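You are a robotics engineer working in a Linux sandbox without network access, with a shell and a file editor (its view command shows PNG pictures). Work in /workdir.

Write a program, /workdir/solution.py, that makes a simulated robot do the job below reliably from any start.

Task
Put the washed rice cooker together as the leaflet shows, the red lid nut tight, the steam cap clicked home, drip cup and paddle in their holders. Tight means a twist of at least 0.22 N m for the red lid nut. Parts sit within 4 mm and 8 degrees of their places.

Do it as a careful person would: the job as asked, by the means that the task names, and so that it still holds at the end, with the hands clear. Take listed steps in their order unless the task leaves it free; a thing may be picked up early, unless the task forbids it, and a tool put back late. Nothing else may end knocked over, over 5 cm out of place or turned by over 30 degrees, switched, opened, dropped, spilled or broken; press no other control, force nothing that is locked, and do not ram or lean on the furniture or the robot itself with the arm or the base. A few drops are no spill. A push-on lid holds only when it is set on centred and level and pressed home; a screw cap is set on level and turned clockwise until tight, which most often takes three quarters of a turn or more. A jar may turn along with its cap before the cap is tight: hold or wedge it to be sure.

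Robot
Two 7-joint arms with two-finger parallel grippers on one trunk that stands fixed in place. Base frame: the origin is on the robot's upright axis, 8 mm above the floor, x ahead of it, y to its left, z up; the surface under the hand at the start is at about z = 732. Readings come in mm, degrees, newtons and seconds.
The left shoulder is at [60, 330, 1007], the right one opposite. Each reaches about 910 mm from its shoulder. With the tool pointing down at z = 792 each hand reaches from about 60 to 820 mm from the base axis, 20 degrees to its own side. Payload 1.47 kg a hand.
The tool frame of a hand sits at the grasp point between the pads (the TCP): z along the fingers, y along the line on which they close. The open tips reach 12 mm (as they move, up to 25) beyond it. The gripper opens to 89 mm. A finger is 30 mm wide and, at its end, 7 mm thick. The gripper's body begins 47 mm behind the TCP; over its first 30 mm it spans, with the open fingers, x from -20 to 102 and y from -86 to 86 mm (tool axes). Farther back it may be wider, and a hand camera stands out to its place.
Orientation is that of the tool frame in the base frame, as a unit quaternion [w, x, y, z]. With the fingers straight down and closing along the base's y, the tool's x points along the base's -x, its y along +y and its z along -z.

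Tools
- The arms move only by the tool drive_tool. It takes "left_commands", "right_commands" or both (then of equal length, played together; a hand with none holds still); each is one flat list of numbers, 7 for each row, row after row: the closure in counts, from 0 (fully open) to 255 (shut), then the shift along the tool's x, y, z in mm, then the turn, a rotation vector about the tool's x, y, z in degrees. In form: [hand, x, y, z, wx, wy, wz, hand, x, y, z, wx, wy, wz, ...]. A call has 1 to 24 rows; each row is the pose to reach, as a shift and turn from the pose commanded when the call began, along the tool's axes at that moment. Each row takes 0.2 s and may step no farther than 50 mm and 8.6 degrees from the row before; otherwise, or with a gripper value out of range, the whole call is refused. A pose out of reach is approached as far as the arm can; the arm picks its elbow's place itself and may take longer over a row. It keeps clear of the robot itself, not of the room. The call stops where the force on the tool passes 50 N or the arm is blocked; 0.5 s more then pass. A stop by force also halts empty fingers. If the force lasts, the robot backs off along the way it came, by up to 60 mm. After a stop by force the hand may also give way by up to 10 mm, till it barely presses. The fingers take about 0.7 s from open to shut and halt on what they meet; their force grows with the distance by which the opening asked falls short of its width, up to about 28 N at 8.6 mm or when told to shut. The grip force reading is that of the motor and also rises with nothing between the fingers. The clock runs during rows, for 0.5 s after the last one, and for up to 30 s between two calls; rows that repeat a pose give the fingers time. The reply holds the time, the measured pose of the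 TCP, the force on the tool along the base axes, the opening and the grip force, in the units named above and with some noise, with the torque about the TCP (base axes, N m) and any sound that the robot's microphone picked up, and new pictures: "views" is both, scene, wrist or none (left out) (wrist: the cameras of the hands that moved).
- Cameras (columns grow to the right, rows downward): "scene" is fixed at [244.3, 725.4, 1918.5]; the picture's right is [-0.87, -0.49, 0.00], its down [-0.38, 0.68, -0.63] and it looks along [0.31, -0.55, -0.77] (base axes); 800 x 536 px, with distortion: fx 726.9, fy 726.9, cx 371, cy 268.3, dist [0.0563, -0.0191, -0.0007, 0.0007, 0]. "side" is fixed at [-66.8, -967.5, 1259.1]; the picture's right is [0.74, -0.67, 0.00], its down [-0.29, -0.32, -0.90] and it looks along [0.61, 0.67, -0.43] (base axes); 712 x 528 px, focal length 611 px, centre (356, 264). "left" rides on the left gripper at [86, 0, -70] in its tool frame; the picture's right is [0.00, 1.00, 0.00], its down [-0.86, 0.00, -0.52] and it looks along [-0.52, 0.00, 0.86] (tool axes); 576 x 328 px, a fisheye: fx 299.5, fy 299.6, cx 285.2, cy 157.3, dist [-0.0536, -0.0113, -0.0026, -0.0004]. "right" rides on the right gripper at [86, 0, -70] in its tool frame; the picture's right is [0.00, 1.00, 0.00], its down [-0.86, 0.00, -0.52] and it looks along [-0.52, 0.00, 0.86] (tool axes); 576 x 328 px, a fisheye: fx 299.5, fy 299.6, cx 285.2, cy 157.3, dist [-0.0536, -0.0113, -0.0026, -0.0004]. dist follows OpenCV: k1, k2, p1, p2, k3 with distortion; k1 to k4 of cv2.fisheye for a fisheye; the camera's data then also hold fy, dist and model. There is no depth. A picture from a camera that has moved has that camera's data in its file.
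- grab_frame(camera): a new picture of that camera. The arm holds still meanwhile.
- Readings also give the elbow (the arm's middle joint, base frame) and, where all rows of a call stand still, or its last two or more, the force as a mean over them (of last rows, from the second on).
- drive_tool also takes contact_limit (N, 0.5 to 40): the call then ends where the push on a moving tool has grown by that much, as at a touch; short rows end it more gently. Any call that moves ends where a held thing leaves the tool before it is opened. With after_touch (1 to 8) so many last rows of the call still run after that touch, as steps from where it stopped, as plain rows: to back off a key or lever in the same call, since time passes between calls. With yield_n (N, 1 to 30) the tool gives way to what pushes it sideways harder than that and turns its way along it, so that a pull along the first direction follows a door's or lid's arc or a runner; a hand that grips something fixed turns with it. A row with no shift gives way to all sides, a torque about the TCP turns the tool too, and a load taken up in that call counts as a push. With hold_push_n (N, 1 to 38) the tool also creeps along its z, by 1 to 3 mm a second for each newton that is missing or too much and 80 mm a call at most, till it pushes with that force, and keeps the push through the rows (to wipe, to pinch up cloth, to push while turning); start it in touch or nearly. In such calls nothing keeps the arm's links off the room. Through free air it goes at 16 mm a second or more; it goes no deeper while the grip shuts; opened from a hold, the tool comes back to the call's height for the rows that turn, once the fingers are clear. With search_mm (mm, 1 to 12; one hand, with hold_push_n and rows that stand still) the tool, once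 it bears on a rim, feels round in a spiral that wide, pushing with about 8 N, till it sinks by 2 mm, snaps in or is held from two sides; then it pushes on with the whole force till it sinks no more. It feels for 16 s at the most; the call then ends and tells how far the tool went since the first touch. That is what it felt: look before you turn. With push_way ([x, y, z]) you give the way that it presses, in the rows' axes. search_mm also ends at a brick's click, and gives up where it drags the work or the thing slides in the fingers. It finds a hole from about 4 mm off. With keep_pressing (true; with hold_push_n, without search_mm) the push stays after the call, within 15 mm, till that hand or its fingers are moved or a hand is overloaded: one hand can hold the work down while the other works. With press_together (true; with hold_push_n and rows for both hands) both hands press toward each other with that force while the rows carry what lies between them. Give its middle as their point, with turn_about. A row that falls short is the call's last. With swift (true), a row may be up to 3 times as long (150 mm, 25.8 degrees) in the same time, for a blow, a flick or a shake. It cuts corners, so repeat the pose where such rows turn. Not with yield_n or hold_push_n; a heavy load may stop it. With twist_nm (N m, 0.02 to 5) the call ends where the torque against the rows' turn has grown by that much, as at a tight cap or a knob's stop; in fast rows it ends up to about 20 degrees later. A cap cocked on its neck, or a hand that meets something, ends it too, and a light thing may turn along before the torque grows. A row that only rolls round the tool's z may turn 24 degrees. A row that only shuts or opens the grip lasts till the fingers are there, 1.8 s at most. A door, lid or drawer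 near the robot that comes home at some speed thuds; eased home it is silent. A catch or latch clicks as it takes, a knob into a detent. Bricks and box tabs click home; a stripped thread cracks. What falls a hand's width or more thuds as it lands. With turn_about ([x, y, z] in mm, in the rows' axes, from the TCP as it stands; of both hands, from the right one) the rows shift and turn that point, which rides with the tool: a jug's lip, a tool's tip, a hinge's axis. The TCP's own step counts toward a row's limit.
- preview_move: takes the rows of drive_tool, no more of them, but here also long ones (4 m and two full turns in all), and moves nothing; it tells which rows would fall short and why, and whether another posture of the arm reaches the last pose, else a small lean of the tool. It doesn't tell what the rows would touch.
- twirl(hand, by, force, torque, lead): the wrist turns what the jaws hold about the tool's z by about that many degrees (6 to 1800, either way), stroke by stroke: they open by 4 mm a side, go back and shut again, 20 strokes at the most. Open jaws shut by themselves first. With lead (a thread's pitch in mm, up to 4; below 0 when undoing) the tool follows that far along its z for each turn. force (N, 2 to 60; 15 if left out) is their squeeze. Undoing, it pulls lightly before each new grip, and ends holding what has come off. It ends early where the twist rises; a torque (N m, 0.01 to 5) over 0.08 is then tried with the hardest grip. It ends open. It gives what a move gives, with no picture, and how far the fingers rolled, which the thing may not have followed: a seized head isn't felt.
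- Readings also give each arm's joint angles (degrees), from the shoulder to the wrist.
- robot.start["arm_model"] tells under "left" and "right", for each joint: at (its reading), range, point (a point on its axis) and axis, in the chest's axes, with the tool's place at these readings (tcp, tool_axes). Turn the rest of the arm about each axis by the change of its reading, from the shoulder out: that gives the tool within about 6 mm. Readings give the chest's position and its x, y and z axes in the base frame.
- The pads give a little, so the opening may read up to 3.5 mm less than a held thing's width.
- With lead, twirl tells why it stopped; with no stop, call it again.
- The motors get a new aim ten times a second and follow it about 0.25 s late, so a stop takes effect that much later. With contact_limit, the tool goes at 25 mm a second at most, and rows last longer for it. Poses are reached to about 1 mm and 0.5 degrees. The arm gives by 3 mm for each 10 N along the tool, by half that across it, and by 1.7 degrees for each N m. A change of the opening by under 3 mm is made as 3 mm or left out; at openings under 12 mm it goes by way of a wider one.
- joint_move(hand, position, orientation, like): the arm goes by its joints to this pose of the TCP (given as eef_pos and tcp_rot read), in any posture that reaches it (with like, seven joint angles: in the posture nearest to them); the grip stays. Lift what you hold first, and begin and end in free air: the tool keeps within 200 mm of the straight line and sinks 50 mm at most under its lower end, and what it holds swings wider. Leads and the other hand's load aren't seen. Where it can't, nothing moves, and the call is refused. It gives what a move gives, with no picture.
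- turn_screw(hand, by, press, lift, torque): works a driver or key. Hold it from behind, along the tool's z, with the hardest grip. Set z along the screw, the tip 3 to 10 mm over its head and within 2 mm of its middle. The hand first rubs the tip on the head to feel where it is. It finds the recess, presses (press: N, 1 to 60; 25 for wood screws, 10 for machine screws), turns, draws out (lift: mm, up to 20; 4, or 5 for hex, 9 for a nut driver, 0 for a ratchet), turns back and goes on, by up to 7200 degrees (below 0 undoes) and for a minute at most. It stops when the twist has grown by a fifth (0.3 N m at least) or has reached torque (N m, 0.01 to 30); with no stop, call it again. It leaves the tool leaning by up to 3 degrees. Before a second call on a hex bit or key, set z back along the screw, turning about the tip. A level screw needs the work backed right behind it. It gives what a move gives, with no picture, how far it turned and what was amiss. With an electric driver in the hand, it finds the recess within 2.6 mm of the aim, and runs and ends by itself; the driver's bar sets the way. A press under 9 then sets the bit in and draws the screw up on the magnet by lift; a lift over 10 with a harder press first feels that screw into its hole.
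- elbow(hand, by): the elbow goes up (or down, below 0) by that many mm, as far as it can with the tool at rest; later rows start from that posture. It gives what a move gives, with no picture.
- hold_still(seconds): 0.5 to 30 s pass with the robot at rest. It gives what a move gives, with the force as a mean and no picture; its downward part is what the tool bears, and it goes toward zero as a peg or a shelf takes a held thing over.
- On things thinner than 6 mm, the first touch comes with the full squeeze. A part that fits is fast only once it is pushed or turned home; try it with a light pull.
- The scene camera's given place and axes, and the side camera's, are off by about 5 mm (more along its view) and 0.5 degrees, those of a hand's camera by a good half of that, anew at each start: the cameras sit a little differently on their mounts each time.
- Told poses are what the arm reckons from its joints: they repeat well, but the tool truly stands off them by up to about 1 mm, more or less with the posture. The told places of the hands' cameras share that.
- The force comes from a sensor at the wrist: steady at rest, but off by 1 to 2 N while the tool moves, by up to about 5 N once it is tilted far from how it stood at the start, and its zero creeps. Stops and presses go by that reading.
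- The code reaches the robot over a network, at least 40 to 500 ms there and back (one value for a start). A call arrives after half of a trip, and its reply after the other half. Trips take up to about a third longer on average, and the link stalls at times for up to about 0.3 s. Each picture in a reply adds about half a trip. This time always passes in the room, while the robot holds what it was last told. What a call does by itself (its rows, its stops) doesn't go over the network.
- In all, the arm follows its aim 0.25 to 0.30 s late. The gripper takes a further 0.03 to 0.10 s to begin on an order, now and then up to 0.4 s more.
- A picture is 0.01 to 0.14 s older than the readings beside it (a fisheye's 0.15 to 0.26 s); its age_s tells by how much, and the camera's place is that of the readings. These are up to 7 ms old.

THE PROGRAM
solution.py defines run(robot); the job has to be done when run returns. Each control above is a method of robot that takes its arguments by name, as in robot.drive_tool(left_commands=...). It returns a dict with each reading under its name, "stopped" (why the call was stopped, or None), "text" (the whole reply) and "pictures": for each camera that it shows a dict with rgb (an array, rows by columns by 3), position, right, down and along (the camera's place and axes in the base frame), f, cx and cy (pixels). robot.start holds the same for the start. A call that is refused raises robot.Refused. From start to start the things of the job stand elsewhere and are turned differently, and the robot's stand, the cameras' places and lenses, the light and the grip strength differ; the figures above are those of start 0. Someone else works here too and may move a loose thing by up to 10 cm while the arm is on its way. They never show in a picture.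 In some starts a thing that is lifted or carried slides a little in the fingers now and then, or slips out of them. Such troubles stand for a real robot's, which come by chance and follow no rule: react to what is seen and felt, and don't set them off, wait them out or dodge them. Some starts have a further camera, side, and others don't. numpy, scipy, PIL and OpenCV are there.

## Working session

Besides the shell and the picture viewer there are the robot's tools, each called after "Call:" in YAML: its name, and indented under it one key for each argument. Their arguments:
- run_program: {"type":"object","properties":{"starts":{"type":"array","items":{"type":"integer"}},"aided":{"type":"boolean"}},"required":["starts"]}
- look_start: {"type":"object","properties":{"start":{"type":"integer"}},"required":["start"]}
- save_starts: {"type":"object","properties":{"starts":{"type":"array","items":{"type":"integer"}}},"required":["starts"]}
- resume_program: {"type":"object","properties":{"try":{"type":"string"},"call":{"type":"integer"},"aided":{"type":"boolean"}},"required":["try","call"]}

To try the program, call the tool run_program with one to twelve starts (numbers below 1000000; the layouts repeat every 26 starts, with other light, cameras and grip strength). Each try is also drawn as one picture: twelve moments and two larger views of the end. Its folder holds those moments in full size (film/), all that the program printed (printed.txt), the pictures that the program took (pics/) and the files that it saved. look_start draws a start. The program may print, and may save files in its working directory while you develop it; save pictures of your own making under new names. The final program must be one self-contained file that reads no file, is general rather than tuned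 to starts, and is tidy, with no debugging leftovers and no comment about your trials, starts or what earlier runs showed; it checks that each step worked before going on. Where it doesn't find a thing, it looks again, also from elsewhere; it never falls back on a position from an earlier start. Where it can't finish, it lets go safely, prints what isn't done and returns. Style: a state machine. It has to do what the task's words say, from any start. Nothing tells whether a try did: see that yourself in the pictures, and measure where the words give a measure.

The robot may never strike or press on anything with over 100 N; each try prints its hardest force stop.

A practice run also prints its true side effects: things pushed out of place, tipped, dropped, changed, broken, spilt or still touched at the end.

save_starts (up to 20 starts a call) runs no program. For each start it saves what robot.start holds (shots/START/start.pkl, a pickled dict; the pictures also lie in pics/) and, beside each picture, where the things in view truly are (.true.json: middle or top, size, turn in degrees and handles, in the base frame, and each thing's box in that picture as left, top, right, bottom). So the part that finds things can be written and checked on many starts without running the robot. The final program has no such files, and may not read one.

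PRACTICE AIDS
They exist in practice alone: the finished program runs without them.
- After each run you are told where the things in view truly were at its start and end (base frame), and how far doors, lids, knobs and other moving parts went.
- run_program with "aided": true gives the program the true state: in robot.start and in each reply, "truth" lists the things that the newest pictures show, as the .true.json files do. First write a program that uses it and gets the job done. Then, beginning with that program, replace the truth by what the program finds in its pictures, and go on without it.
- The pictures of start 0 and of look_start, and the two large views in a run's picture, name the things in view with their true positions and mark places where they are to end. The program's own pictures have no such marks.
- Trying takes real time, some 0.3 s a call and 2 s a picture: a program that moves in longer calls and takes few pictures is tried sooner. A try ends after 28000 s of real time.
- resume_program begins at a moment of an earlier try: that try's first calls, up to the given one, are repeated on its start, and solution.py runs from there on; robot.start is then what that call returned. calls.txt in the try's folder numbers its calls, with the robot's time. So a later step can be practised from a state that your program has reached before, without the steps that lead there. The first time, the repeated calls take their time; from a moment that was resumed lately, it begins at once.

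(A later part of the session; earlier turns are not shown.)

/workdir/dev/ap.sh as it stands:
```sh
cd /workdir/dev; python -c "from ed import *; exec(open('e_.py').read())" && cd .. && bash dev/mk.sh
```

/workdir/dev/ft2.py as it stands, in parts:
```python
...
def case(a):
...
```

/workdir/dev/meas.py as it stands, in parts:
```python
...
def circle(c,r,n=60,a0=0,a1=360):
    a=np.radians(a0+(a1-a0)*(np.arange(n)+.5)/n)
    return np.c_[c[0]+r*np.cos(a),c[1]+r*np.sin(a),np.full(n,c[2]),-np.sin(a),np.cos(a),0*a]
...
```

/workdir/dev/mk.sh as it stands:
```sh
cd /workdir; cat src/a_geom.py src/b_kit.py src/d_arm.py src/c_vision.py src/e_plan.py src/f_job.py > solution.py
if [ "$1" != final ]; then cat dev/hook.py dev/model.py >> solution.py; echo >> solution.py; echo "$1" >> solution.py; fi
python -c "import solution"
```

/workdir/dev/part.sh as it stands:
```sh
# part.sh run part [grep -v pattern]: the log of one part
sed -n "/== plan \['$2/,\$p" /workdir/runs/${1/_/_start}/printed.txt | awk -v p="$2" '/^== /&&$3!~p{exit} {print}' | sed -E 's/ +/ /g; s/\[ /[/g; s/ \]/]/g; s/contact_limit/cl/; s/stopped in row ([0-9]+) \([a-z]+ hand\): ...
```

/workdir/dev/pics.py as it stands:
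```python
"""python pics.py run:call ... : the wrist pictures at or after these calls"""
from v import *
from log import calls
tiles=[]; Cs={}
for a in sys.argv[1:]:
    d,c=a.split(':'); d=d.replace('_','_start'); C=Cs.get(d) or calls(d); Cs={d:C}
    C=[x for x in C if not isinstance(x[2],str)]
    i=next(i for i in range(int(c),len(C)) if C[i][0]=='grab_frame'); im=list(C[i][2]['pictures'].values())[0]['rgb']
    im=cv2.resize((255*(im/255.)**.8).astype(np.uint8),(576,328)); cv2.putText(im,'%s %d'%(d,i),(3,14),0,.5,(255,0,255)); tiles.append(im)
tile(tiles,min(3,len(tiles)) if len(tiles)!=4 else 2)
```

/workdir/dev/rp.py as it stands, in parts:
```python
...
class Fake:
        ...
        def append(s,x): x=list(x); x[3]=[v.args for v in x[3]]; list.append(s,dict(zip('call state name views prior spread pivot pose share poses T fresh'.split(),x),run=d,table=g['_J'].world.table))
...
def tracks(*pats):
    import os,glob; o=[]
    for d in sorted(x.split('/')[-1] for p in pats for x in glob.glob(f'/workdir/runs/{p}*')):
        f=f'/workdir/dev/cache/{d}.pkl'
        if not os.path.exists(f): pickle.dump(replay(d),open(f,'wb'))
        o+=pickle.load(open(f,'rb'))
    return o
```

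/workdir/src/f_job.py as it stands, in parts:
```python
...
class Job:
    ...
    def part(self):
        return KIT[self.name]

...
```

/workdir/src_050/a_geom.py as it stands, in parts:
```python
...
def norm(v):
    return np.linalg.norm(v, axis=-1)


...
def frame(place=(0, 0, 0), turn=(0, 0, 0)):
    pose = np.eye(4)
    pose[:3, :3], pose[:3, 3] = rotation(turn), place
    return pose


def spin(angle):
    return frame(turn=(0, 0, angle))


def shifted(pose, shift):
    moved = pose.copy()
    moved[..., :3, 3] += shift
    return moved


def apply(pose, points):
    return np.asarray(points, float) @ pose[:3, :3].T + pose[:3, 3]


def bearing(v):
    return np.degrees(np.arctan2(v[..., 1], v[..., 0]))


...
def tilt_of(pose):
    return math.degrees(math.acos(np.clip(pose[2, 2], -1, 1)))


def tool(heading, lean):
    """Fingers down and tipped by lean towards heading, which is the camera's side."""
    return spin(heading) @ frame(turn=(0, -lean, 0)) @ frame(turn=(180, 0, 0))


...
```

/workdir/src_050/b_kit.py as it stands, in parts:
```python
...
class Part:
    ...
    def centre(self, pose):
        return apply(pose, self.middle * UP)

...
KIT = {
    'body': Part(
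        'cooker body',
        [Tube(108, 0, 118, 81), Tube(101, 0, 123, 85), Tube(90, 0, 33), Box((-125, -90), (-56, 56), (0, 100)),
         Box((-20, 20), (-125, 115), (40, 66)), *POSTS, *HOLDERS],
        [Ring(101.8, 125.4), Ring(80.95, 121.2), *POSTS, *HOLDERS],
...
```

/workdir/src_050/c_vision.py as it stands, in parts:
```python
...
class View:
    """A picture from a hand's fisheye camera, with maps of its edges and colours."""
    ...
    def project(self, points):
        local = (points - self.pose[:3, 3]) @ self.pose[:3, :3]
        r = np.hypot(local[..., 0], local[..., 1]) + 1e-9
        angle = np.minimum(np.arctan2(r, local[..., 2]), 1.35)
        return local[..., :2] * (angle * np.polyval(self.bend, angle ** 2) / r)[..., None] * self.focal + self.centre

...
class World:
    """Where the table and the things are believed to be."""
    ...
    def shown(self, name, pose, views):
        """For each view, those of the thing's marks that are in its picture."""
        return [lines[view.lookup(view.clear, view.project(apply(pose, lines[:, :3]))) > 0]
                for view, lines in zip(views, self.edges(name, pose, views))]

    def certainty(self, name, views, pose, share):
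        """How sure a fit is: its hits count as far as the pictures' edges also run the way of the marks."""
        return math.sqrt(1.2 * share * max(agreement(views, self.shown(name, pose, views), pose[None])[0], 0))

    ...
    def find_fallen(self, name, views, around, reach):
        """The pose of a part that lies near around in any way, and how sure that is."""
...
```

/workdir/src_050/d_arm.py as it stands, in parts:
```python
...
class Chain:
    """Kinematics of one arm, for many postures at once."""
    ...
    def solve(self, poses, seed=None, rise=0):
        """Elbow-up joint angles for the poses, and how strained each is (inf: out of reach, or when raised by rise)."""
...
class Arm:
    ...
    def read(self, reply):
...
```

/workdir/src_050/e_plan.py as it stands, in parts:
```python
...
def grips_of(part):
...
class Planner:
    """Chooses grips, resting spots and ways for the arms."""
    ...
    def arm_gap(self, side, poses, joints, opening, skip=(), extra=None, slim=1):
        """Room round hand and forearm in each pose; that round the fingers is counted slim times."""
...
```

```bash
cd /workdir/dev; cat rp.py; cat ft.py | head -30; cat log.py; cat ../src/e_plan.py
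```

```text
"""offline replay of a run with its own solution.py; gives the tracks made"""
import sys,io,contextlib,pickle,numpy as np,cv2
sys.path.insert(0,'/workdir/dev')
from log import calls
class Refused(Exception): pass
class Fake:
    Refused=Refused
    def __init__(s,C): s.C=C; s.i=0; s.start=C[0][2]
    def __getattr__(s,k):
        def f(**kw):
            s.i+=1; kk,_,r=s.C[s.i]
            if kk!=k: raise RuntimeError('diverged at %d'%s.i)
            if isinstance(r,str): raise Refused(r)
            return r
        return f
def replay(d):
    import types; m=types.ModuleType('sol'); sys.modules['sol']=m; g=m.__dict__
    exec(open(f'/workdir/runs/{d}/solution.py').read(),g); g['_KEEP']=True
    V=g['View']; oi=V.__init__
    def init(s,picture,hand,opening,mount): oi(s,picture,hand,opening,mount); s.args=(picture,hand,opening,mount)
    V.__init__=init
    class L(list):
        def append(s,x): x=list(x); x[3]=[v.args for v in x[3]]; list.append(s,dict(zip('call state name views prior spread pivot pose share poses T fresh'.split(),x),run=d,table=g['_J'].world.table))
    g['_LOG']=L(); out=io.StringIO()
    with contextlib.redirect_stdout(out): g['run'](Fake(calls(d)),False)
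    if 'diverged' in out.getvalue(): print(d,'diverged')
    return list(g['_LOG'])
def tracks(*pats):
    import os,glob; o=[]
    for d in sorted(x.split('/')[-1] for p in pats for x in glob.glob(f'/workdir/runs/{p}*')):
        f=f'/workdir/dev/cache/{d}.pkl'
        if not os.path.exists(f): pickle.dump(replay(d),open(f,'wb'))
        o+=pickle.load(open(f,'rb'))
    return o
"""fallen-part finder on logged searches: python ft.py run ..."""
from v import *
from crops import views_of
import re
MID={'body':(-8.5,2.5,74.5),'plate':(9.5,0,26.5),'pot':(0,0,56),'insert':(0,0,31),'gasket':(0,0,7),'lid':(0,0,20),'nut':(0,0,12),'cap':(0,0,13),'pin':(0,0,15),'weight':(0,0,13),'paddle':(0,0,82.5),'cup':(0,0,24),'block':(0,0,21)}
def cases(d):
    f=f'cache/ft_{d}.pkl'; txt=open(f'/workdir/runs/{d}/printed.txt').read()
    S=re.findall(r"== (\w+) \['(\w+)'\] call (\d+)",txt); spans=[(n,int(c),int(S[i+1][2]) if i+1<len(S) else 10**6) for i,(k,n,c) in enumerate(S) if k=='search']
    from log import calls
    T={SHORT[t['name']]:t for t in calls(d)[0][2]['truth'] if t['name'] in SHORT}; V=views_of(d); seen=set()
    for v in V: T.update(v.T); v.A=dict(T)
    for n,a,b in spans:
        vs=[v for v in V if a<int(v.name)<=b]
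        for i in range(0,len(vs),3):
            g=vs[i:i+3]; T=g[-1].A; key=(n,tuple(T[n]['centre']),tuple((g[0].pose[:3,3]/20).round()))
            if key in seen or len(g)<2: continue
            seen.add(key); w=World(); w.table=T['body']['foot_top_z'][0]
            for m,t in T.items():
                if t['tilt']<10 and m!=n: w.poses[m]=frame((*t['centre'][:2],t['foot_top_z'][0]),(0,0,t['yaw']+90))@frame(-vec(*MID[m])*(1,1,0))
                elif m!=n: w.poses[m]=frame(t['centre'])@frame(-vec(*MID[m]))
            if 'block' not in w.poses:
                t=V[0].A['paddle']; w.poses['block']=frame((*t['centre'][:2],t['foot_top_z'][0]),(0,0,t['yaw']+90))@inv(KIT['paddle'].on_block)
            ax=g[0].pose; around=ax[:3,3]+ax[:3,2]*(w.table+20-ax[2,3])/ax[2,2]
            yield n,g,w,around,T[n]
if __name__=='__main__':
    tiles=[]; only=[a for a in sys.argv[1:] if a in KIT]
    for d in sys.argv[1:]:
        if d in KIT: continue
        for n,g,w,around,t in cases(d.replace('_','_start')):
            if only and n not in only: continue
import pickle
def calls(d):
    f=open(f'/workdir/runs/{d}/log.pkl','rb'); o=[]
    while True:
        try: o.append(pickle.load(f))
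        except EOFError: return o
# ---------------------------------------------------------------- planning

DETOUR = 5
GLANCES = [(0, 22), (45, 55), (-45, 55), (0, 38), (0, 55), (0, 5), (0, 68)]


@dataclass
class Grip:
    """The hand's pose in the frame of the part that it holds."""
    pose: np.ndarray
    hold: Hold
    cost: float

    @property
    def opening(self):
        return self.hold.width + self.hold.play


@dataclass
class Stance:
    """An arm's posture with which it has a grip on a part that lies at pose."""
    pose: np.ndarray
    joints: np.ndarray
    cost: float


@dataclass
class Move:
    """It ends in the part's 'seat', at a 'relay' on the way there or, after trouble, 'aside'."""
    side: str
    grip: Grip
    pick: Stance
    put: Stance
    kind: str = 'relay'
    hover: float = 30
    cant: np.ndarray = field(default_factory=frame)

    @property
    def cost(self):
        return self.grip.cost + self.pick.cost + self.put.cost


def grips_of(part):
    grips = []
    for hold in part.holds:
        for heading, lean in itertools.product(hold.headings, hold.leans):
            hand, tip = tool(heading, lean), tip_reach(hold.width)
            bite = apply(hand, (-13 * np.clip(lean / 40, -1, 1), 0, tip - max(abs(lean) - 50, 0) * .35))
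            bite[2] = apply(hand, [(-15, 0, tip), (15, 0, tip)])[:, 2].min()
            skew = 0 if hold.cost < ASKEW else abs(wrap(2 * heading)) / 2
            pose = inv(hold.rest) @ shifted(hand, hold.point - bite)
            grips.append(Grip(pose, hold, hold.cost + (lean / 45) ** 2 + skew / 15))
    return grips


def way_off(hand):
    """The steepest way in which a hand can leave a grip, sliding along its pads."""
    return unit(UP - hand[2, 1] * hand[:3, 1])


class Planner:
    """Chooses grips, resting spots and ways for the arms."""

    def __init__(self, world, chains):
        self.world, self.chains = world, chains
        self.area = None

    def arm_gap(self, side, poses, joints, opening, skip=(), extra=None, slim=1):
        """Room round hand and forearm in each pose; that round the fingers is counted slim times."""
        tools, points, _ = self.chains[side].forward(joints)
        spheres = hand_spheres(opening)
        centres = spheres[:, :3] @ poses[:, :3, :3].transpose(0, 2, 1) + poses[:, None, :3, 3]
        forearm = np.linspace(points[:, 5], points[:, 3], 5, axis=1) + (poses - tools)[:, None, :3, 3]
        centres, radii = np.concatenate([centres, forearm], 1), np.r_[spheres[:, 3], [55] * 5]
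        gap = np.minimum(self.world.gap(centres, skip, extra), centres[..., 2] - self.world.table) - radii
        return (gap * np.where(radii < 7, slim, 1)).min(1)

    def stances(self, name, side, grip, poses, rise=50):
        """For each of the poses, the best way to have this grip on the part there and to lift it by rise."""
        part, chain = KIT[name], self.chains[side]
        options = (np.array(poses)[:, None] @ np.array([spin(turn) for turn in part.turns])).reshape(-1, 4, 4)
        hands = options @ grip.pose
        joints, cost = np.zeros((len(options), 7)), np.full(len(options), np.inf)
        near = (hands[:, 2, 2] < .05) & (norm(hands[:, :3, 3] - 247 * hands[:, :3, 2] - chain.shoulder) < 720) \
            & (abs(hands[:, 2, 1]) < np.where(abs(options[:, 2, 2]) < .2, .2, .6))
        if near.any():
            joints[near], cost[near] = chain.solve(hands[near], rise=rise)
            if tilt_of(part.slant):
                cost[near] += chain.solve(options[near] @ part.slant @ grip.pose, joints[near], rise)[1] / 4
        found = []
        for pose, rows in zip(poses, np.arange(len(options)).reshape(len(poses), -1)):
            some = rows[np.isfinite(cost[rows])]
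            if len(some):
                gap = self.arm_gap(side, hands[some], joints[some], grip.opening, extra={name: pose}, slim=3)
                cost[some] += np.where(gap > 1, 4 / np.maximum(gap, 1), np.inf) + 3 * abs(hands[some, 2, 1])
            best = rows[cost[rows].argmin()]
            found.append(Stance(options[best], joints[best], cost[best]))
        return found

    def viewpoints(self, place, distance, skip):
        """(side, pose, joints) from which a hand's camera has the place in the middle of its picture, best first."""
        found = []
        for side, chain in sorted(self.chains.items(), key=lambda item: norm(place - item[1].shoulder)):
            hands = np.array([tool(bearing(place - chain.shoulder) + aside, lean) for aside, lean in GLANCES])
            hands[:, :3, 3] = place - hands[:, :3, :3] @ (CAMERA_AT + distance * CAMERA_ALONG)
            joints, strain = chain.solve(hands)
            usable = np.isfinite(strain) & (self.arm_gap(side, hands, joints, OPEN) > 30)
            found += [(side, hands[i], joints[i]) for i in np.flatnonzero(usable)]
        found.sort(key=lambda viewpoint: not self.world.in_sight(place, apply(viewpoint[1], CAMERA_AT), skip))
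        return found if len(found) > 2 or distance > 450 else found + self.viewpoints(place, distance + 70, skip)

    def poke(self, name, place, preferred, opening, tips):
        """The best (side, pose, tip) to come down on a place of a part; tips has a point of the tool for each lean."""
        options = []
        for (side, chain), (lean, tip) in itertools.product(self.chains.items(), tips.items()):
            hands = np.array([tool(bearing(place - chain.shoulder) + aside, lean) for aside in range(-90, 91, 30)])
            hands[:, :3, 3] = place - hands[:, :3, :3] @ tip
            joints, strain = chain.solve(hands, rise=40)
            gap = self.arm_gap(side, hands, joints, opening, (name,), slim=3)
            cost = strain + np.where(gap > 6, 10 / np.maximum(gap, 6), np.inf) + lean / 100 + 2 * (side != preferred)
            options += [(cost[i], side, hands[i], tip) for i in np.flatnonzero(np.isfinite(cost))]
        if not options:
            raise Trouble('no way found to touch the %s' % KIT[name].label)
        return min(options, key=lambda option: option[0])[1:]

    def free_spots(self, name):
        """Poses in which the part can rest on the table, within reach of both arms and no more upset than it is."""
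        part, spots, chosen = KIT[name], [], []
        upset = max(tilt_of(self.world.poses[name]), tilt_of(part.attitudes()[0])) + 15
        attitudes = [pose for pose in part.attitudes() if tilt_of(pose) < upset]
        places = itertools.product(range(400, 720, 40), range(-440, 441, 40))
        for place in sorted(places, key=lambda place: math.dist(place, (520, 0))):
            if len(chosen) < 8 and all(math.dist(place, other) > 110 for other in chosen):
                for pose in frame((*place, self.world.table)) @ attitudes:
                    points = apply(pose, part.hull)
                    room = self.world.gap(np.vstack([points, points.mean(0)]), (name,)).min()
                    if room > 30 and self.on_table(points):
                        spots.append(pose)
                        chosen += [place] * (place not in chosen)
        return spots

    def on_table(self, points):
        return all(cv2.pointPolygonTest(self.area, (x, y), False) >= 0 for x, y, _ in points)

    def mark_table(self):
        """Whatever lies between the things as they were found is table."""
        feet = [apply(pose, KIT[name].solids[0].outline()) for name, pose in self.world.poses.items()]
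        self.area = cv2.convexHull(np.vstack(feet)[:, :2].astype(np.float32))

    def next_move(self, name, goal, failed):
        """The move that takes the part to goal or, where no grip suits both ends, to a resting spot on the way there.

        The grips of the failed moves are avoided.
        """
        part, moves = KIT[name], []
        hover = part.entry + part.sag
        for side, grip in itertools.product(self.chains, grips_of(part)):
            grip.cost += sum(side == move.side and np.allclose(grip.pose, move.grip.pose) for move in failed) ** 2 / 2
            pick, = self.stances(name, side, grip, [self.world.poses[name]])
            for cant in [frame()] + [part.cant] * (tilt_of(part.cant) > 0):
                put, = self.stances(name, side, grip, [goal @ cant], hover)
                put.cost += tilt_of(cant) if grip.hold.seats else np.inf
                if np.isfinite(put.cost):
                    break
            turn = inv(goal @ cant) @ put.pose
            moves.append(Move(side, grip, pick, put, 'seat', hover, inv(turn) @ cant @ turn))
        best = min(moves, key=lambda move: move.cost)
        spots = self.free_spots(name) if best.cost > DETOUR else []
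        if spots:
            best = self.by_way_of(name, moves, spots)
        if not np.isfinite(best.cost):
            raise Trouble('no grip found for the %s' % part.label)
        return best

    def by_way_of(self, name, moves, spots):
        """The first of the cheapest series of moves, where the grip may be changed at any of the spots."""
        upset = tilt_of(self.world.poses[name]) + 15
        moves = sorted(moves, key=lambda move: move.grip.cost + move.pick.cost)[:8] \
            + sorted(moves, key=lambda move: move.grip.cost + move.put.cost)[:8] \
            + [move for move in moves if move.grip.hold.cost < ASKEW and 45 < tilt_of(move.grip.hold.rest) < upset]
        stances = [self.stances(name, move.side, move.grip, spots) + [move.put] for move in moves]
        costs = np.array([[stance.cost for stance in row] for row in stances])
        grips, to_go = vec(*(move.grip.cost for move in moves)), np.r_[[np.inf] * len(spots), 0]
        for _ in range(3):
            to_go[:-1] = DETOUR / 2 + (costs[:, :-1].T + grips + (costs + to_go).min(1)).min(1)
        totals = (costs + to_go).T + grips + [move.pick.cost for move in moves]
        spot, way = np.unravel_index(totals.argmin(), totals.shape)
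        if spot == len(spots) or not np.isfinite(totals.min()):
            return moves[way]
        return Move(moves[way].side, moves[way].grip, moves[way].pick, stances[way][spot])

    def way_out(self, name, move):
        """A move that ends the given one on a free spot of the table or, failing that, where it began.

        It comes down from high enough for the part to hang anyhow, where the arm reaches that high.
        """
        high = min(norm(apply(inv(move.grip.pose), KIT[name].hull) - PAD).max() + 15, 180)
        for spots, hover in itertools.product((self.free_spots(name), [move.pick.pose]), (high, min(high, 90))):
            put = min(self.stances(name, move.side, move.grip, spots, hover) if spots else [],
                      key=lambda stance: stance.cost, default=None)
            if put and np.isfinite(put.cost):
                return Move(move.side, move.grip, move.pick, put, 'aside', hover)
        return Move(move.side, move.grip, move.pick, move.pick, 'aside', 50)

    def way_up(self, name, pose, up):
        """The shortest shift along the table after which nothing is in the way of lifting the part along up."""
        shifts = np.array(grid((32, 8), (32, 8), 0))
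        column = apply(pose, KIT[name].hull) + np.arange(5, 130, 12)[:, None, None] * up
        gaps = self.world.gap(column + shifts[:, None, None], (name,)).min((1, 2))
        return shifts[(np.minimum(gaps, 8) - norm(shifts) / 8).argmax()]

    def route(self, arm, goal, joints, load, gentle):
        """Legs from one (pose, joints) to the next of a low way to goal that keeps the arm and its load clear.

        A load is (name, pose in hand). A gentle way rises and falls in straight lines.
        """
        chain, start, end = arm.chain, (arm.aim, arm.joints), (goal, joints)
        skip = load[:1] if load else ()

        def room(poses, postures):
            gap = self.arm_gap(arm.side, poses, postures, min(arm.width, OPEN), skip)
            if load:
                points = np.array([apply(pose @ load[1], KIT[load[0]].hull) for pose in poses])
                gap = np.minimum(gap, self.world.leeway(points, load[0]).min(1))
            return gap

        def raised(pose, seed):
            """The pose itself and some above it, drawn towards the shoulder where they are out of reach."""
            inward = unit((chain.shoulder - pose[:3, 3]) * (1, 1, 0))
            found = [(0, (pose, seed))]
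            for rise in (40, 90, 140, 200, 270, 340):
                poses = [shifted(pose, rise * UP + back * inward) for back in (0, 12, 30, 60, 110)]
                postures, strain = chain.solve(poses, found[-1][1][1], rise=1)
                found += [(rise, (poses[i], postures[i])) for i in np.flatnonzero(np.isfinite(strain))[:1]]
            return found

        ends = room(*map(np.array, zip(start, end)))
        pairs = sorted(itertools.product(raised(*start), raised(*end)),
                       key=lambda pair: sum(rise + 30 * (rise > 0) for rise, _ in pair)
                       + 2 * bool(load) * max(pose[2, 3] for _, (pose, _) in pair))
        for margin, slope in ((min(KIT[load[0]].sag, 45) if load else 22, .25), (15, .1), (6, .05)):
            for (rise, out), (fall, over) in pairs:
                up, down = ((out[0], arm.joints), (over[0], joints)) if gentle else (out, over)
                legs = [(start, up)] * (rise > 0) + [(out, over)] + [(down, end)] * (fall > 0)
                poses, postures = map(np.concatenate, zip(*(
                    chain.between(a, b, np.linspace(0, 1, 6 + int(np.abs(b[1] - a[1]).max() / 2))) for a, b in legs)))
                needed = np.minimum(ends[0] - 4 + slope * norm((poses - poses[0])[:, :2, 3]),
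                                    ends[1] - 4 + slope * norm((poses - poses[-1])[:, :2, 3]))
                if (room(poses, postures) > np.minimum(needed, margin)).all():
                    return legs
        raise Trouble('no clear way for the %s arm' % arm.side)
```

```bash
cd /workdir/dev; cat > fa.py <<'E'
from rp import *
import importlib.util
sys.path.insert(0,'/workdir')
T=tracks(*sys.argv[1:])
import types; m=types.ModuleType('s2'); sys.modules['s2']=m
exec(''.join(open('/workdir/src/%s.py'%f).read() for f in 'a_geom b_kit d_arm c_vision'.split()),m.__dict__); globals().update({k:v for k,v in m.__dict__.items() if not k.startswith('__')})
tiles=[]
for t in T:
    if t['name']=='body' and t['state']=='sight' and t['poses']['pot'][2,3]>t['table']+60:
        w=World(); w.table=t['table']; w.poses=t['poses']; V=[View(*a) for a in t['views']]
        s=w.shown('body',t['prior'],V)
        print(t['run'],t['call'],len(s[0]),'share %.2f cert %.2f'%(t['share'],w.certainty('body',V,t['pose'],t['share'])))
        im=cv2.resize(t['views'][0][0]['rgb'][...,::-1].copy(),None,fx=1.5,fy=1.5)
        for p in V[0].project(apply(t['prior'],s[0][:,:3])): cv2.circle(im,tuple((p*1.5).astype(int).tolist()),1,(0,255,255),-1)
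        tiles.append(im)
cv2.imwrite('a.png',np.vstack(tiles[:2]))
E
timeout 550 python -u fa.py 051_start132
```

```text
051_start132 42 26 share 0.44 cert 0.00
051_start132 87 31 share 0.68 cert 0.35
```

View /workdir/dev/a.png

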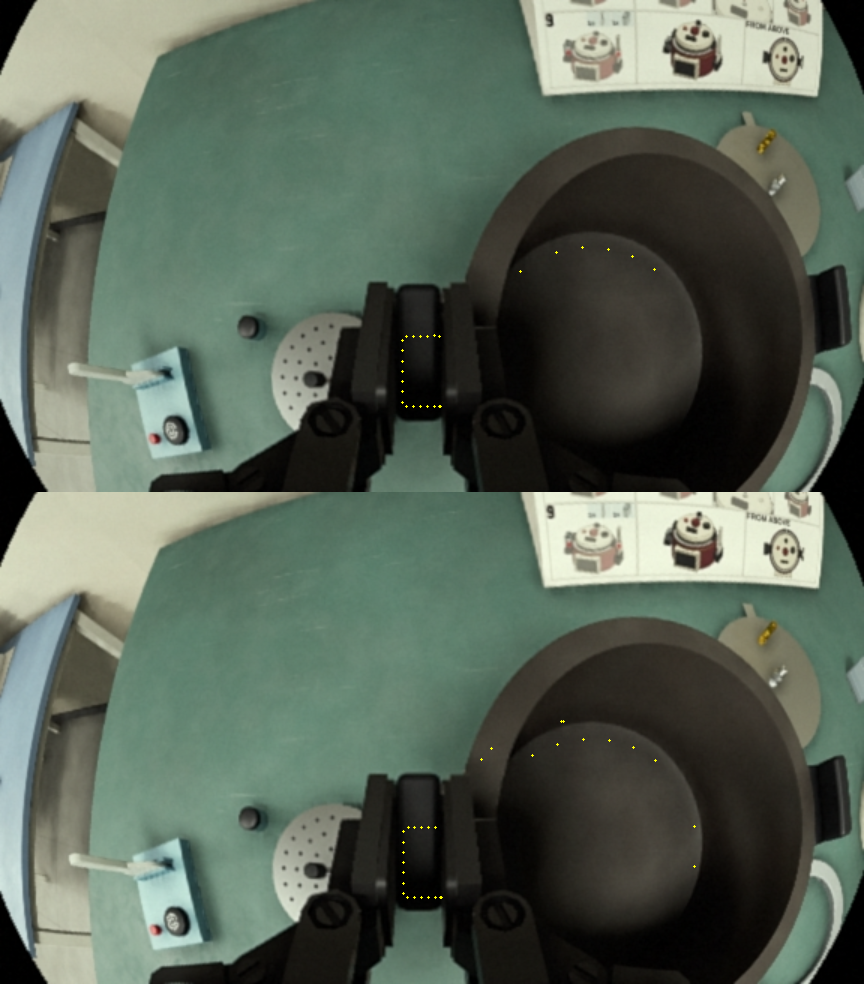

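```bash
cd /workdir; cat > dev/e_.py <<'E'
sub('c',"np.linspace(2.5, 5, 50)","np.linspace(2.5, 6, 70)")
E
bash dev/ap.sh; cd dev; timeout 500 python -u fa.py 051_start132; cd ..; bash dev/part.sh 051_133 pin NOTHING 200 | tail -42; cat src/d_arm.py
```

```text
051_start132 42 7 share 0.44 cert 0.00
051_start132 87 16 share 0.68 cert 0.37
== plan ['pin'] call 415 t 704
Trouble: no grip found for the float pin
== recover ['pin'] call 415 t 704
 .416 l [0 41.7 0 -16.9 0 0 -0.] [823.7 79.3 880.7] F [-0.3 -1.9 0.3] T0.26 w 89.0 
== search ['pin'] call 416 t 711
 .417 l J [37 56 -1 50 -58 58 88] [778.7 -17. 964.3] F [-0.2 0 0.4] T0.00 w 89.0 
 .420 l J [0 56 3 50 56 57 -88] [841.7 167.7 963.7] F [-1. -2.5 -0.1] T0.22 w 89.0 
 .423 l J [18 51 0 54 0 38 0] [838.5 65.5 994.2] F [-0.3 -1. 0.4] T0.10 w 89.0 
 .426 l J [18 72 0 35 0 36 0] [874.1 62. 880.4] F [-0.6 -0.8 0.3] T0.10 w 89.0 
 .429 l J [18 58 0 75 0 -8 0] [843. 73.1 859.5] F [-0.6 -1.5 0.4] T0.21 w 89.0 
 .432 l J [18 63 0 82 0 -32 0] [823.2 79.2 836.8] F [-0.5 -1.7 0.4] T0.25 w 89.0 
== plan ['pin'] call 434 t 737
Trouble: no grip found for the float pin
== recover ['pin'] call 434 t 737
 .435 l [0 41.7 0 -16.9 0 0 -0.] [823.3 79.1 882.1] F [-0.6 -1.8 0.5] T0.26 w 89.0 
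== search ['pin'] call 435 t 744
 .436 l J [37 56 -1 50 -58 58 88] [778.9 -17. 964.3] F [-0.1 0 0.3] T0.01 w 89.0 
 .439 l J [0 57 3 50 56 58 -88] [841.8 167.5 963.2] F [-0.9 -2.2 -0.2] T0.20 w 89.0 
 .442 l J [19 50 0 54 0 38 0] [838.5 65.6 994.4] F [-1. -0.6 0.1] T0.08 w 89.0 
 .445 l J [18 59 0 74 0 -8 0] [845. 70.2 859.2] F [-0.5 -0.9 0.3] T0.13 w 89.0 
 .448 l J [18 64 0 80 0 -32 0] [825.9 76.7 836.2] F [-0.7 -1.7 1.] T0.25 w 89.0 
 .451 l J [18 67 0 32 0 43 0] [869. 62.2 948.7] F [-0.8 -0.6 -0.1] T0.08 w 89.0 
== plan ['pin'] call 453 t 770
Trouble: no grip found for the float pin
== recover ['pin'] call 453 t 770
 .454 l [0 27.7 0 -35.5 0 0 -0.] [867.6 62.2 970.7] F [-0.7 -0.5 -0.1] T0.07 w 89.0 
== search ['pin'] call 454 t 776
 .455 l J [38 56 -3 50 -56 57 88] [778.7 -18. 963.5] F [-0.1 0.5 0.5] T-0.06 w 89.0 
 .458 l J [0 57 4 49 55 58 -87] [842.5 167.8 963.7] F [-0.8 -2.3 -0.1] T0.20 w 89.0 
 .461 l J [19 51 -1 53 0 38 0] [839.3 65. 994.] F [-1.1 -0.7 0.2] T0.09 w 89.0 
 .464 l J [18 59 0 74 0 -8 -1] [843.6 68.3 858.1] F [-0.6 -1.1 0.3] T0.16 w 89.0 
 .467 l J [18 64 1 81 0 -33 -1] [823.7 75.1 836.2] F [-0.6 -1.8 0.6] T0.27 w 89.0 
 .470 l J [18 66 0 34 0 42 0] [866.8 61.1 949.1] F [-0.7 -0.6 0.] T0.08 w 89.0 
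== plan ['pin'] call 472 t 802
Trouble: no grip found for the float pin
== recover ['pin'] call 472 t 802
 .473 l [0 27.7 0 -35.5 0 0. -0.] [864.7 60.6 984.1] F [-0.7 -0.6 -0.2] T0.08 w 89.0 
== finish ['pin'] call 473 t 809
 .474 l J [-20 -39 -1 139 0 60 -1] [399.5 460.5 1080.2] F [-0.6 0.5 -0.2] T-0.03 w 89.0 
Not done: float pin, pressure weight, rice paddle, drip cup
END ['pin'] t813 pin 353.3/83 weight 410.1/0 paddle 628.0/1 cup 553.4/0
 
# ---------------------------------------------------------------- the arms

OPEN = 88.8
CAMERA_AT = vec(86, 0, -70)
CAMERA_ALONG = vec(-.52, 0, .86)
PAD = vec(0, 0, 15)
STRAIGHT_WRIST = 10


def tip_reach(opening):
    """How far the fingertips stand beyond the TCP: they swing forward as they close."""
    return math.sqrt(55 ** 2 - (opening / 2 - 9) ** 2) - 30.5


OPEN_FINGERS = [Line([(x, side * y, z) for x, y, z in corners]) for side in (-1, 1) for corners in (
    [(14, 44, 10), (-14, 44, 10), (-14, 44.1, -24)], [(15, 47, 10.75), (15, 55, 10.75)],
    [(15, 52.2, 11), (15, 52.2, -4)])]


def finger_boxes(opening):
    """What the fingers hide from their camera, in the tool frame."""
    tip, pad = tip_reach(opening), opening / 2
    return [Box((-x, x), sorted((side * (pad + inner), side * (pad + outer))), (tip - back, tip - front))
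            for side in (-1, 1)
            for x, inner, outer, front, back in
            ((15.5, 0, 10, 0, 40), (17, 3, 16, 22, 60), (19, 8, 25, 42, 75), (19, 8, 50, 60, 80))]


def hand_spheres(opening):
    """The hand as spheres (x, y, z, radius) in the tool frame."""
    tip, pad = tip_reach(opening), opening / 2
    finger = [(x, pad + 4, tip - back, 4) for x in (-12, 0, 12) for back in (3, 14)]
    finger += [(x, pad + 6, tip - 28, 6) for x in (-10, 10)]
    finger += [(x, y, z, r) for x in (-10, 10) for y, z, r in
               ((pad + 10, tip - 45, 8), (pad + 24, tip - 60, 10), (pad / 2 + 45, -68, 16))]
    spheres = finger + [(x, -y, z, r) for x, y, z, r in finger]
    spheres += [(0, y, -68, 22) for y in (-24, 0, 24)]
    spheres += [(0, 0, -112, 42), (48, 0, -92, 24), (86, 0, -68, 23), (88, 0, -95, 25), (-38, 0, -148, 36),
                (0, 0, -165, 48), (0, 0, -215, 50), (0, 0, -260, 50)]
    return np.array(spheres, float)


class Chain:
    """Kinematics of one arm, for many postures at once."""

    def __init__(self, start, side):
        model = start['arm_model'][side]
        chest = shifted(frame(), start['chest position'])
        chest[:3, :3] = np.transpose(start['chest axes'])
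        self.zero = vec(*model['at'])
        self.low, self.high = np.transpose(model['range'])
        self.points = apply(chest, model['point'])
        self.axes = unit(np.array(model['axis']) @ chest[:3, :3].T)
        self.tool = chest @ frame(model['tcp'], turn_of(np.transpose(model['tool_axes'])))
        self.shoulder = self.points[0]
        self.roll_sense = round(self.axes[6] @ self.tool[:3, 2])

    def forward(self, joints):
        """Tool poses, and a point and the direction of each joint's axis."""
        pose = np.tile(np.eye(4), (len(joints), 1, 1))
        points, axes = [], []
        for point, axis, angle in zip(self.points, self.axes, (joints - self.zero).T):
            points.append(pose[:, :3, :3] @ point + pose[:, :3, 3])
            axes.append(pose[:, :3, :3] @ axis)
            step = np.tile(np.eye(4), (len(joints), 1, 1))
            step[:, :3, :3] = rotation(angle[:, None] * axis)
            step[:, :3, 3] = point - step[:, :3, :3] @ point
            pose = pose @ step
        return pose @ self.tool, np.stack(points, 1), np.stack(axes, 1)

    def between(self, start, end, shares):
        """Poses and joints at these shares of the way by the joints from one (pose, joints) to another."""
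        weights = np.c_[1 - shares, shares]
        poses, joints = map(np.array, zip(start, end))
        offsets = (poses - self.forward(joints)[0])[:, :3, 3]
        return shifted(self.forward(weights @ joints)[0], weights @ offsets), weights @ joints

    def solve(self, poses, seed=None, rise=0):
        """Elbow-up joint angles for the poses, and how strained each is (inf: out of reach, or when raised by rise)."""
        poses = np.asarray(poses)
        joints = np.zeros((len(poses), 7)) + (vec(0, 10, 0, 90, 0, 60, 0) if seed is None else seed)
        if seed is None:
            joints[:, 0] = self.axes[0, 2] * bearing(poses[:, :3, 3] - 200 * poses[:, :3, 2] - self.shoulder)
        ease = vec(1, 1, .05, 1, 1, 1, 3)
        for _ in range(45):
            now, points, axes = self.forward(joints)
            miss = np.c_[poses[:, :3, 3] - now[:, :3, 3],
                         200 * np.radians(turn_of(poses[:, :3, :3] @ now[:, :3, :3].transpose(0, 2, 1)))]
            if norm(miss).max() < .05:
                break
            slopes = np.concatenate([np.cross(axes, now[:, None, :3, 3] - points), 200 * axes], 2)
            eased = slopes * ease[:, None]
            step = eased @ np.linalg.solve(slopes.transpose(0, 2, 1) @ eased + 50 * np.eye(6), miss[..., None])
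            step = np.degrees(step[..., 0])
            step *= np.minimum(1, 15 / (np.abs(step[:, :6]).max(1, keepdims=True) + 1e-9))
            joints += step
            joints[:, 6] = wrap(joints[:, 6])
            joints[:, :6] = np.clip(joints[:, :6], self.low[:6], self.high[:6])
        reach = np.maximum(norm(points[:, 5] - self.shoulder), norm(points[:, 5] + rise * UP - self.shoulder))
        room = np.minimum(joints - self.low, self.high - joints).min(1)
        strain = (np.maximum(reach - 590, 0) / 35) ** 2 + (np.maximum(300 - reach, 0) / 50) ** 2 \
            + (joints[:, 4] / 90) ** 2 + (joints[:, 6] / 130) ** 2 + (np.maximum(joints[:, 5] - 110, 0) / 30) ** 2 \
            + np.clip((2 * STRAIGHT_WRIST - joints[:, 5]) / STRAIGHT_WRIST, 0, 2.5)
        return joints, np.where((norm(miss) < .5) & (reach < (643 if rise else 647)) & (room > 6), strain, np.inf)


class Arm:
    """One arm: its latest readings, the pose that it was last told, and its moves."""

    def __init__(self, robot, side):
        self.robot, self.side = robot, side
        self.chain = Chain(robot.start, side)
        self.closure, self.heard = 0, ''
        self.read(robot.start)
        self.aim = self.pose

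    def read(self, reply):
        w, x, y, z = reply[self.side + '_tcp_rot']
        self.pose = frame(reply[self.side + '_eef_pos'], Rotation.from_quat([x, y, z, w]).as_rotvec(degrees=True))
        self.joints = vec(*reply[self.side + '_joint angles'])
        self.force = vec(*reply[self.side + '_contact_force'])
        self.torque = vec(*reply[self.side + '_wrist_torque'])
        self.width = reply[self.side + '_width']
        self.stopped = reply['stopped'] or ('out of reach' if 'out of reach' in reply['text'] else None)
        self.heard += ' '.join(line for line in reply['text'].splitlines() if 'heard' in line)

    def drive(self, poses, **options):
        rows = [[self.closure, *step[:3, 3], *turn_of(step)] for step in inv(self.aim) @ np.array(poses)]
        self.read(self.robot.drive_tool(**{self.side + '_commands': np.ravel(rows).tolist()}, **options))
        self.aim = self.pose if self.stopped else poses[-1]

    def glide(self, goal, stride=20, twist=6, point=vec(0, 0, 0), **options):
        """Goes to goal with point (tool frame) on a straight line; tells whether it got there without a stop."""
        start = self.aim
        shift, turn = apply(goal, point) - apply(start, point), turn_of(inv(start) @ goal)
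        count = max(1, math.ceil(max(norm((goal - start)[:3, 3]) / stride, norm(turn) / twist)))
        poses = [shifted(start @ frame(point, turn * t), shift * t) @ frame(-point)
                 for t in np.arange(1, count + 1) / count]
        for first in range(0, count, 24):
            self.drive(poses[first:first + 24], **options)
            if self.stopped:
                return False
        return True

    def nudge(self, shift, stride=20, **options):
        return self.glide(shifted(self.aim, shift), stride, **options)

    def settle(self, goal, point):
        """Works off the joints' friction until the readings put point (tool frame) where goal has it."""
        for gain in (.8, .6, .5, .5, .5):
            miss, turn = apply(goal, point) - apply(self.pose, point), turn_of(inv(self.pose) @ goal)
            if norm(miss[:2]) < .45 and abs(miss[2]) < 1 and norm(turn) < .6:
                return
            if norm(miss) > 8:
                raise Trouble('the %s arm does not get to its place' % self.side)
            aim = self.aim @ frame(point, turn * gain * (norm(turn) > .3)) @ frame(-vec(*point))
            self.glide(shifted(aim, miss * gain))

    def reach(self, goal, point):
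        self.glide(goal)
        self.settle(goal, point)

    def sink(self, goal, limit, stride=4, up=UP):
        """Goes straight against up to goal's level; tells whether something that bears limit stopped it."""
        for _ in range(4):
            before = self.pose
            if self.nudge((goal - self.pose)[:3, 3] @ up * up, stride, contact_limit=limit):
                return False
            if (before - self.pose)[:3, 3] @ up < 1:
                break
        return True

    def screw(self, angle, twist, pitch=0, **options):
        """Rolls the hand by angle, following a thread; tells whether it got there without a stop."""
        steps = np.linspace(0, angle, 1 + max(1, math.ceil(abs(angle) / twist)))[1:]
        self.drive([self.aim @ frame((0, 0, pitch * step / 360), (0, 0, step)) for step in steps], **options)
        return not self.stopped

    def swing(self, pose, joints, splits=3):
        """Goes to pose by the joints, in halves where the robot refuses the whole way."""
        x, y, z, w = Rotation.from_matrix(pose[:3, :3]).as_quat().tolist()
        try:
            self.read(self.robot.joint_move(hand=self.side, position=pose[:3, 3].tolist(),
                                            orientation=[w, x, y, z], like=joints.tolist()))
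        except self.robot.Refused:
            if not splits:
                raise
            middle = (self.joints + joints) / 2
            self.swing(self.chain.forward(middle[None])[0][0], middle, splits - 1)
            self.swing(pose, joints, splits - 1)
        self.aim = self.pose if self.stopped else pose
        self.check_way()

    def ferry(self, start, end, **options):
        """Goes from one (pose, joints) to another, starting and ending softly so that a load is not shaken loose."""
        probe, _ = self.chain.between(start, end, np.linspace(0, 1, 11))
        steps = inv(probe[:-1]) @ probe[1:]
        count = 3 + 10 * max(norm(steps[:, :3, 3]).max() / 20, norm(turn_of(steps)).max() / 4.5)
        legs = math.ceil(count / 24)
        eased = np.sin(np.linspace(0, math.pi / 2, 1 + math.ceil(count / legs))[1:]) ** 2
        for leg in range(legs):
            self.drive(self.chain.between(start, end, (leg + eased) / legs)[0], **options)
            self.check_way()

    def check_way(self):
        if self.stopped:
            raise Trouble('the %s arm was stopped on its way: %s' % (self.side, self.stopped))

    def fingers(self, opening):
        closure = round(float(np.clip(255 * (1 - opening / OPEN), 0, 255)))
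        if closure != self.closure:
            self.closure = closure
            self.drive([self.aim])

    def picture(self):
        self.read(self.robot.hold_still(seconds=.5))
        return self.robot.grab_frame(camera=self.side)['pictures'][self.side]
```

```bash
cd /workdir/dev; python pics.py 051_133:427; cat > p9.py <<'E'
from ft2 import *
n,g,w,around,t,st=case(sys.argv[1])
p,m=w.find_fallen(n,g,around,230); w.poses[n]=p; print(m,p.round(2),'body',w.poses['body'][:3,3].round(),bearing(w.poses['body'][:3,0]))
P=Planner(w,{k:Chain(st,k) for k in('left','right')}); part=KIT[n]
for side,chain in P.chains.items():
  for gr in grips_of(part):
    if abs(tilt_of(gr.hold.rest)-tilt_of(p))>15: continue
    O=p@np.array([spin(t) for t in part.turns]); H=O@gr.pose
    near=(H[:,2,2]<.05)&(abs(H[:,2,1])<np.where(abs(O[:,2,2])<.2,.2,.6))
    if not near.any(): continue
    H=H[near]; J,c=chain.solve(H,rise=50); ok=np.isfinite(c)
    if ok.any(): print(side,'cost %.1f'%gr.cost,'lean',[round(180-tilt_of(h)) for h in H[ok]],'bear',[round(bearing(h[:3,2])) for h in H[ok]],P.arm_gap(side,H[ok],J[ok],gr.opening,extra={n:p},slim=3).round(),P.arm_gap(side,H[ok],J[ok],gr.opening,(n,),slim=3).round())
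E
timeout 300 python -u p9.py 051_133:416:pin; cd ..; bash dev/part.sh 051_133 pin NOTHING 200 | head -32
```

```text
0.5853353678398934 [[  0.69  -0.06   0.72 905.91]
 [ -0.01   1.     0.1   42.04]
 [ -0.72  -0.07   0.69 743.43]
 [  0.     0.     0.     1.  ]] body [ 682. -242.  743.] -8.0
== plan ['pin'] call 311 t 526
 move right seat w 14 lean 30 cost 2.8 [48. 69. 0 49. 6. 33. -11.] [13. 20. 0 108. -8. 22. 13.]
== approach ['pin'] call 311 t 526
 .312 r [0 0. 0 0 0. 0 -0.] [687.6 -293.2 982.] F [-0.3 -0.1 -0.1] T0.00 w 88.3 
 .313 r J [47 54 1 50 4 46 -9] [593.8 275.4 954.1] F [0.1 -0.2 -0.1] T0.02 w 88.3 
 .314 r J [47 58 2 58 4 34 -10] [593.2 275.8 865.1] F [0.1 -0.3 0.] T0.02 w 88.3 
 track approach pin 0.87 d [-0.1 -0.3 0.] [0 0 -0.] err [0.5 0.7 0.1] yaw 0.0 tilt 0.0/0 | prior err [0.6 0.9 0.1] yaw 0.0 tilt 0.0/0
== grasp ['pin'] call 316 t 533
 .317 r [175. 0 0. 0 0 0 -0.] [593.2 275.5 864.3] F [-0.2 0 0.1] T-0.01 w 28.5 
 .318 r [175. -6.7 0.1 36.1 0 0 0.] [600.4 285.9 830.7] F [-0.2 -0.2 0.7] T0.01 w 28.5 
 .319 r [175. -16.5 0 28.5 0 0. 0.] {'cl': 4} [600.3 285.6 796.6] F [-0.3 -0.1 0.2] T-0.01 w 28.5 
 .320 r [175. 0.5 0 -0.8 0.2 -0.1 -0.2] [600.3 285.5 797.8] F [-0.3 0 -0.1] T-0.01 w 28.5 
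 .321 r [255. 0 0. 0 0 0 0.] [600.3 285.5 797.8] F [-0.2 0 -0.1] T-0.01 w 14.4 
 .322 r [255. 24.9 -0.1 -43.3 0 0. 0.] [600.1 285.3 847.6] F [-0.4 -0.2 -0.2] T-0.01 w 14.4 
== carry ['pin'] call 322 t 544
 .323 r [255. 59.5 -1.6 -127.3 -0.1 0.2 -0.1] [592.2 276.8 988.4] F [-0.3 -0.2 -0.2] T-0.01 w 14.4 
 .324 r [255. -100.1 221.5 -69.7 -13. -0.6 21.3] [705.5 50.6 997.6] F [-0.5 -0.2 0.3] T0.00 w 14.4 
 .325 r [255. -117.2 205.3 -52.1 -11.4 0.2 21.] [710.7 -138.4 991.6] F [-0.3 0.3 0.2] T-0.02 w 0.0 stopped in row 11 (right hand): the held thing left the tool; the comm heard: thud
Trouble: the right arm was stopped on its way: stopped in row 11 (right hand): the held thing left the tool; the commanded pose is now the measured one
== recover ['pin'] call 325 t 554
 .326 r [175. 0 0. 0 0 0 0.] [710.7 -138.4 991.7] F [-0.2 0.1 0.1] T-0.01 w 28.2 
 .327 r [175. 22.5 0.2 -39. 0 0 0.] [710.5 -138.6 1036.6] F [-0.1 -0.1 -0.4] T0.01 w 28.2 
== search ['pin'] call 327 t 557
 .328 r J [16 26 0 84 0 48 0] [718.5 -136.6 1003.5] F [-0.6 -0.3 0.2] T0.00 w 28.2 
 .329 r [0 0. 0 0. 0 0 -0.] [718.5 -136.9 1003.3] F [-0.1 -0.2 0.3] T0.01 w 88.3 
 .332 r J [43 14 -3 113 -70 54 114] [593.3 -71.5 963.2] F [-0.2 -0.2 0.] T0.05 w 88.3 
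 .335 r J [10 6 7 122 -2 14 1] [649.3 -156.7 994.3] F [-0.3 -0.1 -0.2] T0.00 w 88.3 
 track follow body 0.93 d [0.1 -0.3 -0.] [0 0 -0.1] err [0.7 0.2 1.2] yaw 0.2 tilt 0.0/0 | prior err [0.7 0.5 1.2] yaw 0.3 tilt 0.0/0
 track follow block 1.00 d [0.7 -0.6 -0.] [0 0 0.] err [1. 0 0.3] yaw 0.2 tilt 0.0/0 stale | prior err [0.3 0.6 0.3] yaw 0.1 tilt 0.0/0 stale
 track sight pin 0.62 d [0.2 -0.2 -0.4] [0 0. -0.] err [-213.6 -233.8 152.5] yaw 0.0 tilt 0.0/83 | prior err [-213.8 -233.6 152.9] yaw 0.0 tilt 0.0/83
 .338 r J [12 45 -1 53 1 60 0] [803.6 -179.6 1003.2] F [-0.4 0 -0.2] T0.00 w 88.3 
 .341 r J [34 26 -2 97 -68 53 108] [684.8 -104. 963.7] F [0 -0.1 0.1] T0.03 w 88.3 
```

View /workdir/dev/a.png

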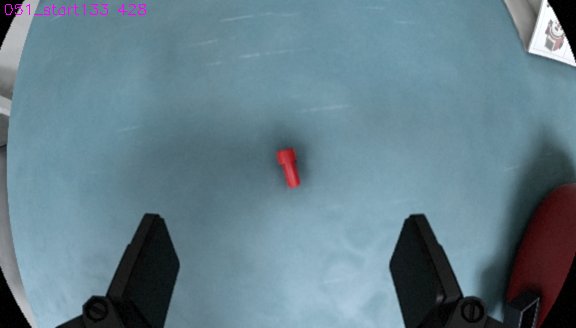

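```bash
cd /workdir/dev; cat > p9.py <<'E'
from ft2 import *
n,g,w,around,t,st=case(sys.argv[1])
p,m=w.find_fallen(n,g,around,35); w.poses[n]=p; print(m,p.round(2),'body',w.poses['body'][:3,3].round(),bearing(w.poses['body'][:3,0]),t['centre'],w.table)
P=Planner(w,{k:Chain(st,k) for k in('left','right')}); part=KIT[n]
for side,chain in P.chains.items():
  for gr in grips_of(part):
    if abs(tilt_of(gr.hold.rest)-tilt_of(p))>15: continue
    O=p@np.array([spin(t) for t in part.turns]); H=O@gr.pose
    near=(H[:,2,2]<.05)&(abs(H[:,2,1])<np.where(abs(O[:,2,2])<.2,.2,.6))
    if not near.any(): continue
    H=H[near]; J,c=chain.solve(H,rise=50); ok=np.isfinite(c)
    if ok.any(): print(side,'cost %.1f'%gr.cost,'lean',[round(180-tilt_of(h)) for h in H[ok]],'bear',[round(bearing(h[:3,2])) for h in H[ok]],P.arm_gap(side,H[ok],J[ok],gr.opening,extra={n:p},slim=3).round(),P.arm_gap(side,H[ok],J[ok],gr.opening,(n,),slim=3).round())
ch=P.chains['left']; c=part.centre(p)
for lean in range(40,95,5):
    h=shifted(tool(bearing(c-ch.shoulder),lean),c+(0,0,8))@frame((0,0,-20)); print(lean,round(norm(h[:3,3]-247*h[:3,2]-ch.shoulder)),end='; ')
E
timeout 300 python -u p9.py 051_133:425:pin
```

```text
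0.720502058182694 [[  0.65  -0.18   0.74 905.31]
 [  0.24   0.97   0.02  42.97]
 [ -0.72   0.17   0.67 743.36]
 [  0.     0.     0.     1.  ]] body [ 682. -242.  743.] -8.0 [917.0, 43.0, 750.0] 743.0
40 739; 45 723; 50 708; 55 696; 60 687; 65 680; 70 675; 75 674; 80 675; 85 679; 90 686; 
```

```bash
cd /workdir; bash dev/mk.sh final; awk 'length>120{print FILENAME": "FNR}' solution.py; python - <<'E'
import ast,re,collections
src=open('/workdir/solution.py').read(); t=ast.parse(src)
names=set()
for n in ast.walk(t):
    if isinstance(n,(ast.FunctionDef,ast.ClassDef)): names.add(n.name)
    if isinstance(n,ast.Name) and isinstance(n.ctx,ast.Store): names.add(n.id)
    if isinstance(n,ast.Attribute) and isinstance(n.ctx,ast.Store): names.add(n.attr)
    if isinstance(n,ast.arg): names.add(n.arg)
    if isinstance(n,ast.alias): names.add(n.asname or n.name)
c=collections.Counter(re.findall(r'[A-Za-z_]\w*',src))
print('single use:',[n for n in names if c[n]<2])
E
python -m pyflakes solution.py 2>&1 | head; grep -n '#' solution.py | cut -c1-160; sed -n 1,40p solution.py; wc solution.py
```

```text
single use: ['__post_init__']
python3.13: No module named pyflakes
15:# ---------------------------------------------------------------- geometry
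84:# ---------------------------------------------------------------- shapes
85:# edges(eye) gives rows of a point and its tangent on the lines that a camera at eye can see.
183:# ---------------------------------------------------------------- the kit
184:# Each thing is described standing upright, with its foot at z = 0 and x pointing away from the user.
291:POT_SLANT = frame((0, -76, 0), (12, 0, 0)) @ frame((0, 79, 0))  # held level by one ear, it prises the fingers open
425:# ---------------------------------------------------------------- the arms
644:# ---------------------------------------------------------------- seeing
1032:        views = [self.uncovered(view, name, FLAT_TOPS * (name != 'cup'), 3) for view in views]  # all three are pale
1089:                           for lines in self.shown(name, pose, near)]  # the outlines of these parts are much alike
1148:# ---------------------------------------------------------------- planning
1401:# ---------------------------------------------------------------- the job
1457:    # ------------------------------------------------------------ states: finding things
1510:    # ------------------------------------------------------------ states: moving a part
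1706:    # ------------------------------------------------------------ states: nut and cap
1767:    # ------------------------------------------------------------ states: trouble and end
1799:    # ------------------------------------------------------------ helpers
1849:        if name == 'pin' and not world.fills(name, views, pose):  # the red ring round its hole looks alike
"""Puts the washed rice cooker together, part by part, in the order of its leaflet.

Lengths are in mm, angles in degrees, forces in N. A pose is a 4 x 4 matrix in the base frame.
"""
import copy
import itertools
import math
from dataclasses import dataclass, field

import cv2
import numpy as np
from scipy.spatial.transform import Rotation


# ---------------------------------------------------------------- geometry

def vec(*values):
    return np.array(values, float)


UP = vec(0, 0, 1)


def norm(v):
    return np.linalg.norm(v, axis=-1)


def unit(v):
    return v / (norm(v)[..., None] + 1e-12)


def rotation(turn):
    return Rotation.from_rotvec(turn, degrees=True).as_matrix()


def turn_of(matrix):
    return Rotation.from_matrix(matrix[..., :3, :3]).as_rotvec(degrees=True)


def frame(place=(0, 0, 0), turn=(0, 0, 0)):
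 1968 11898 97776 solution.py
```

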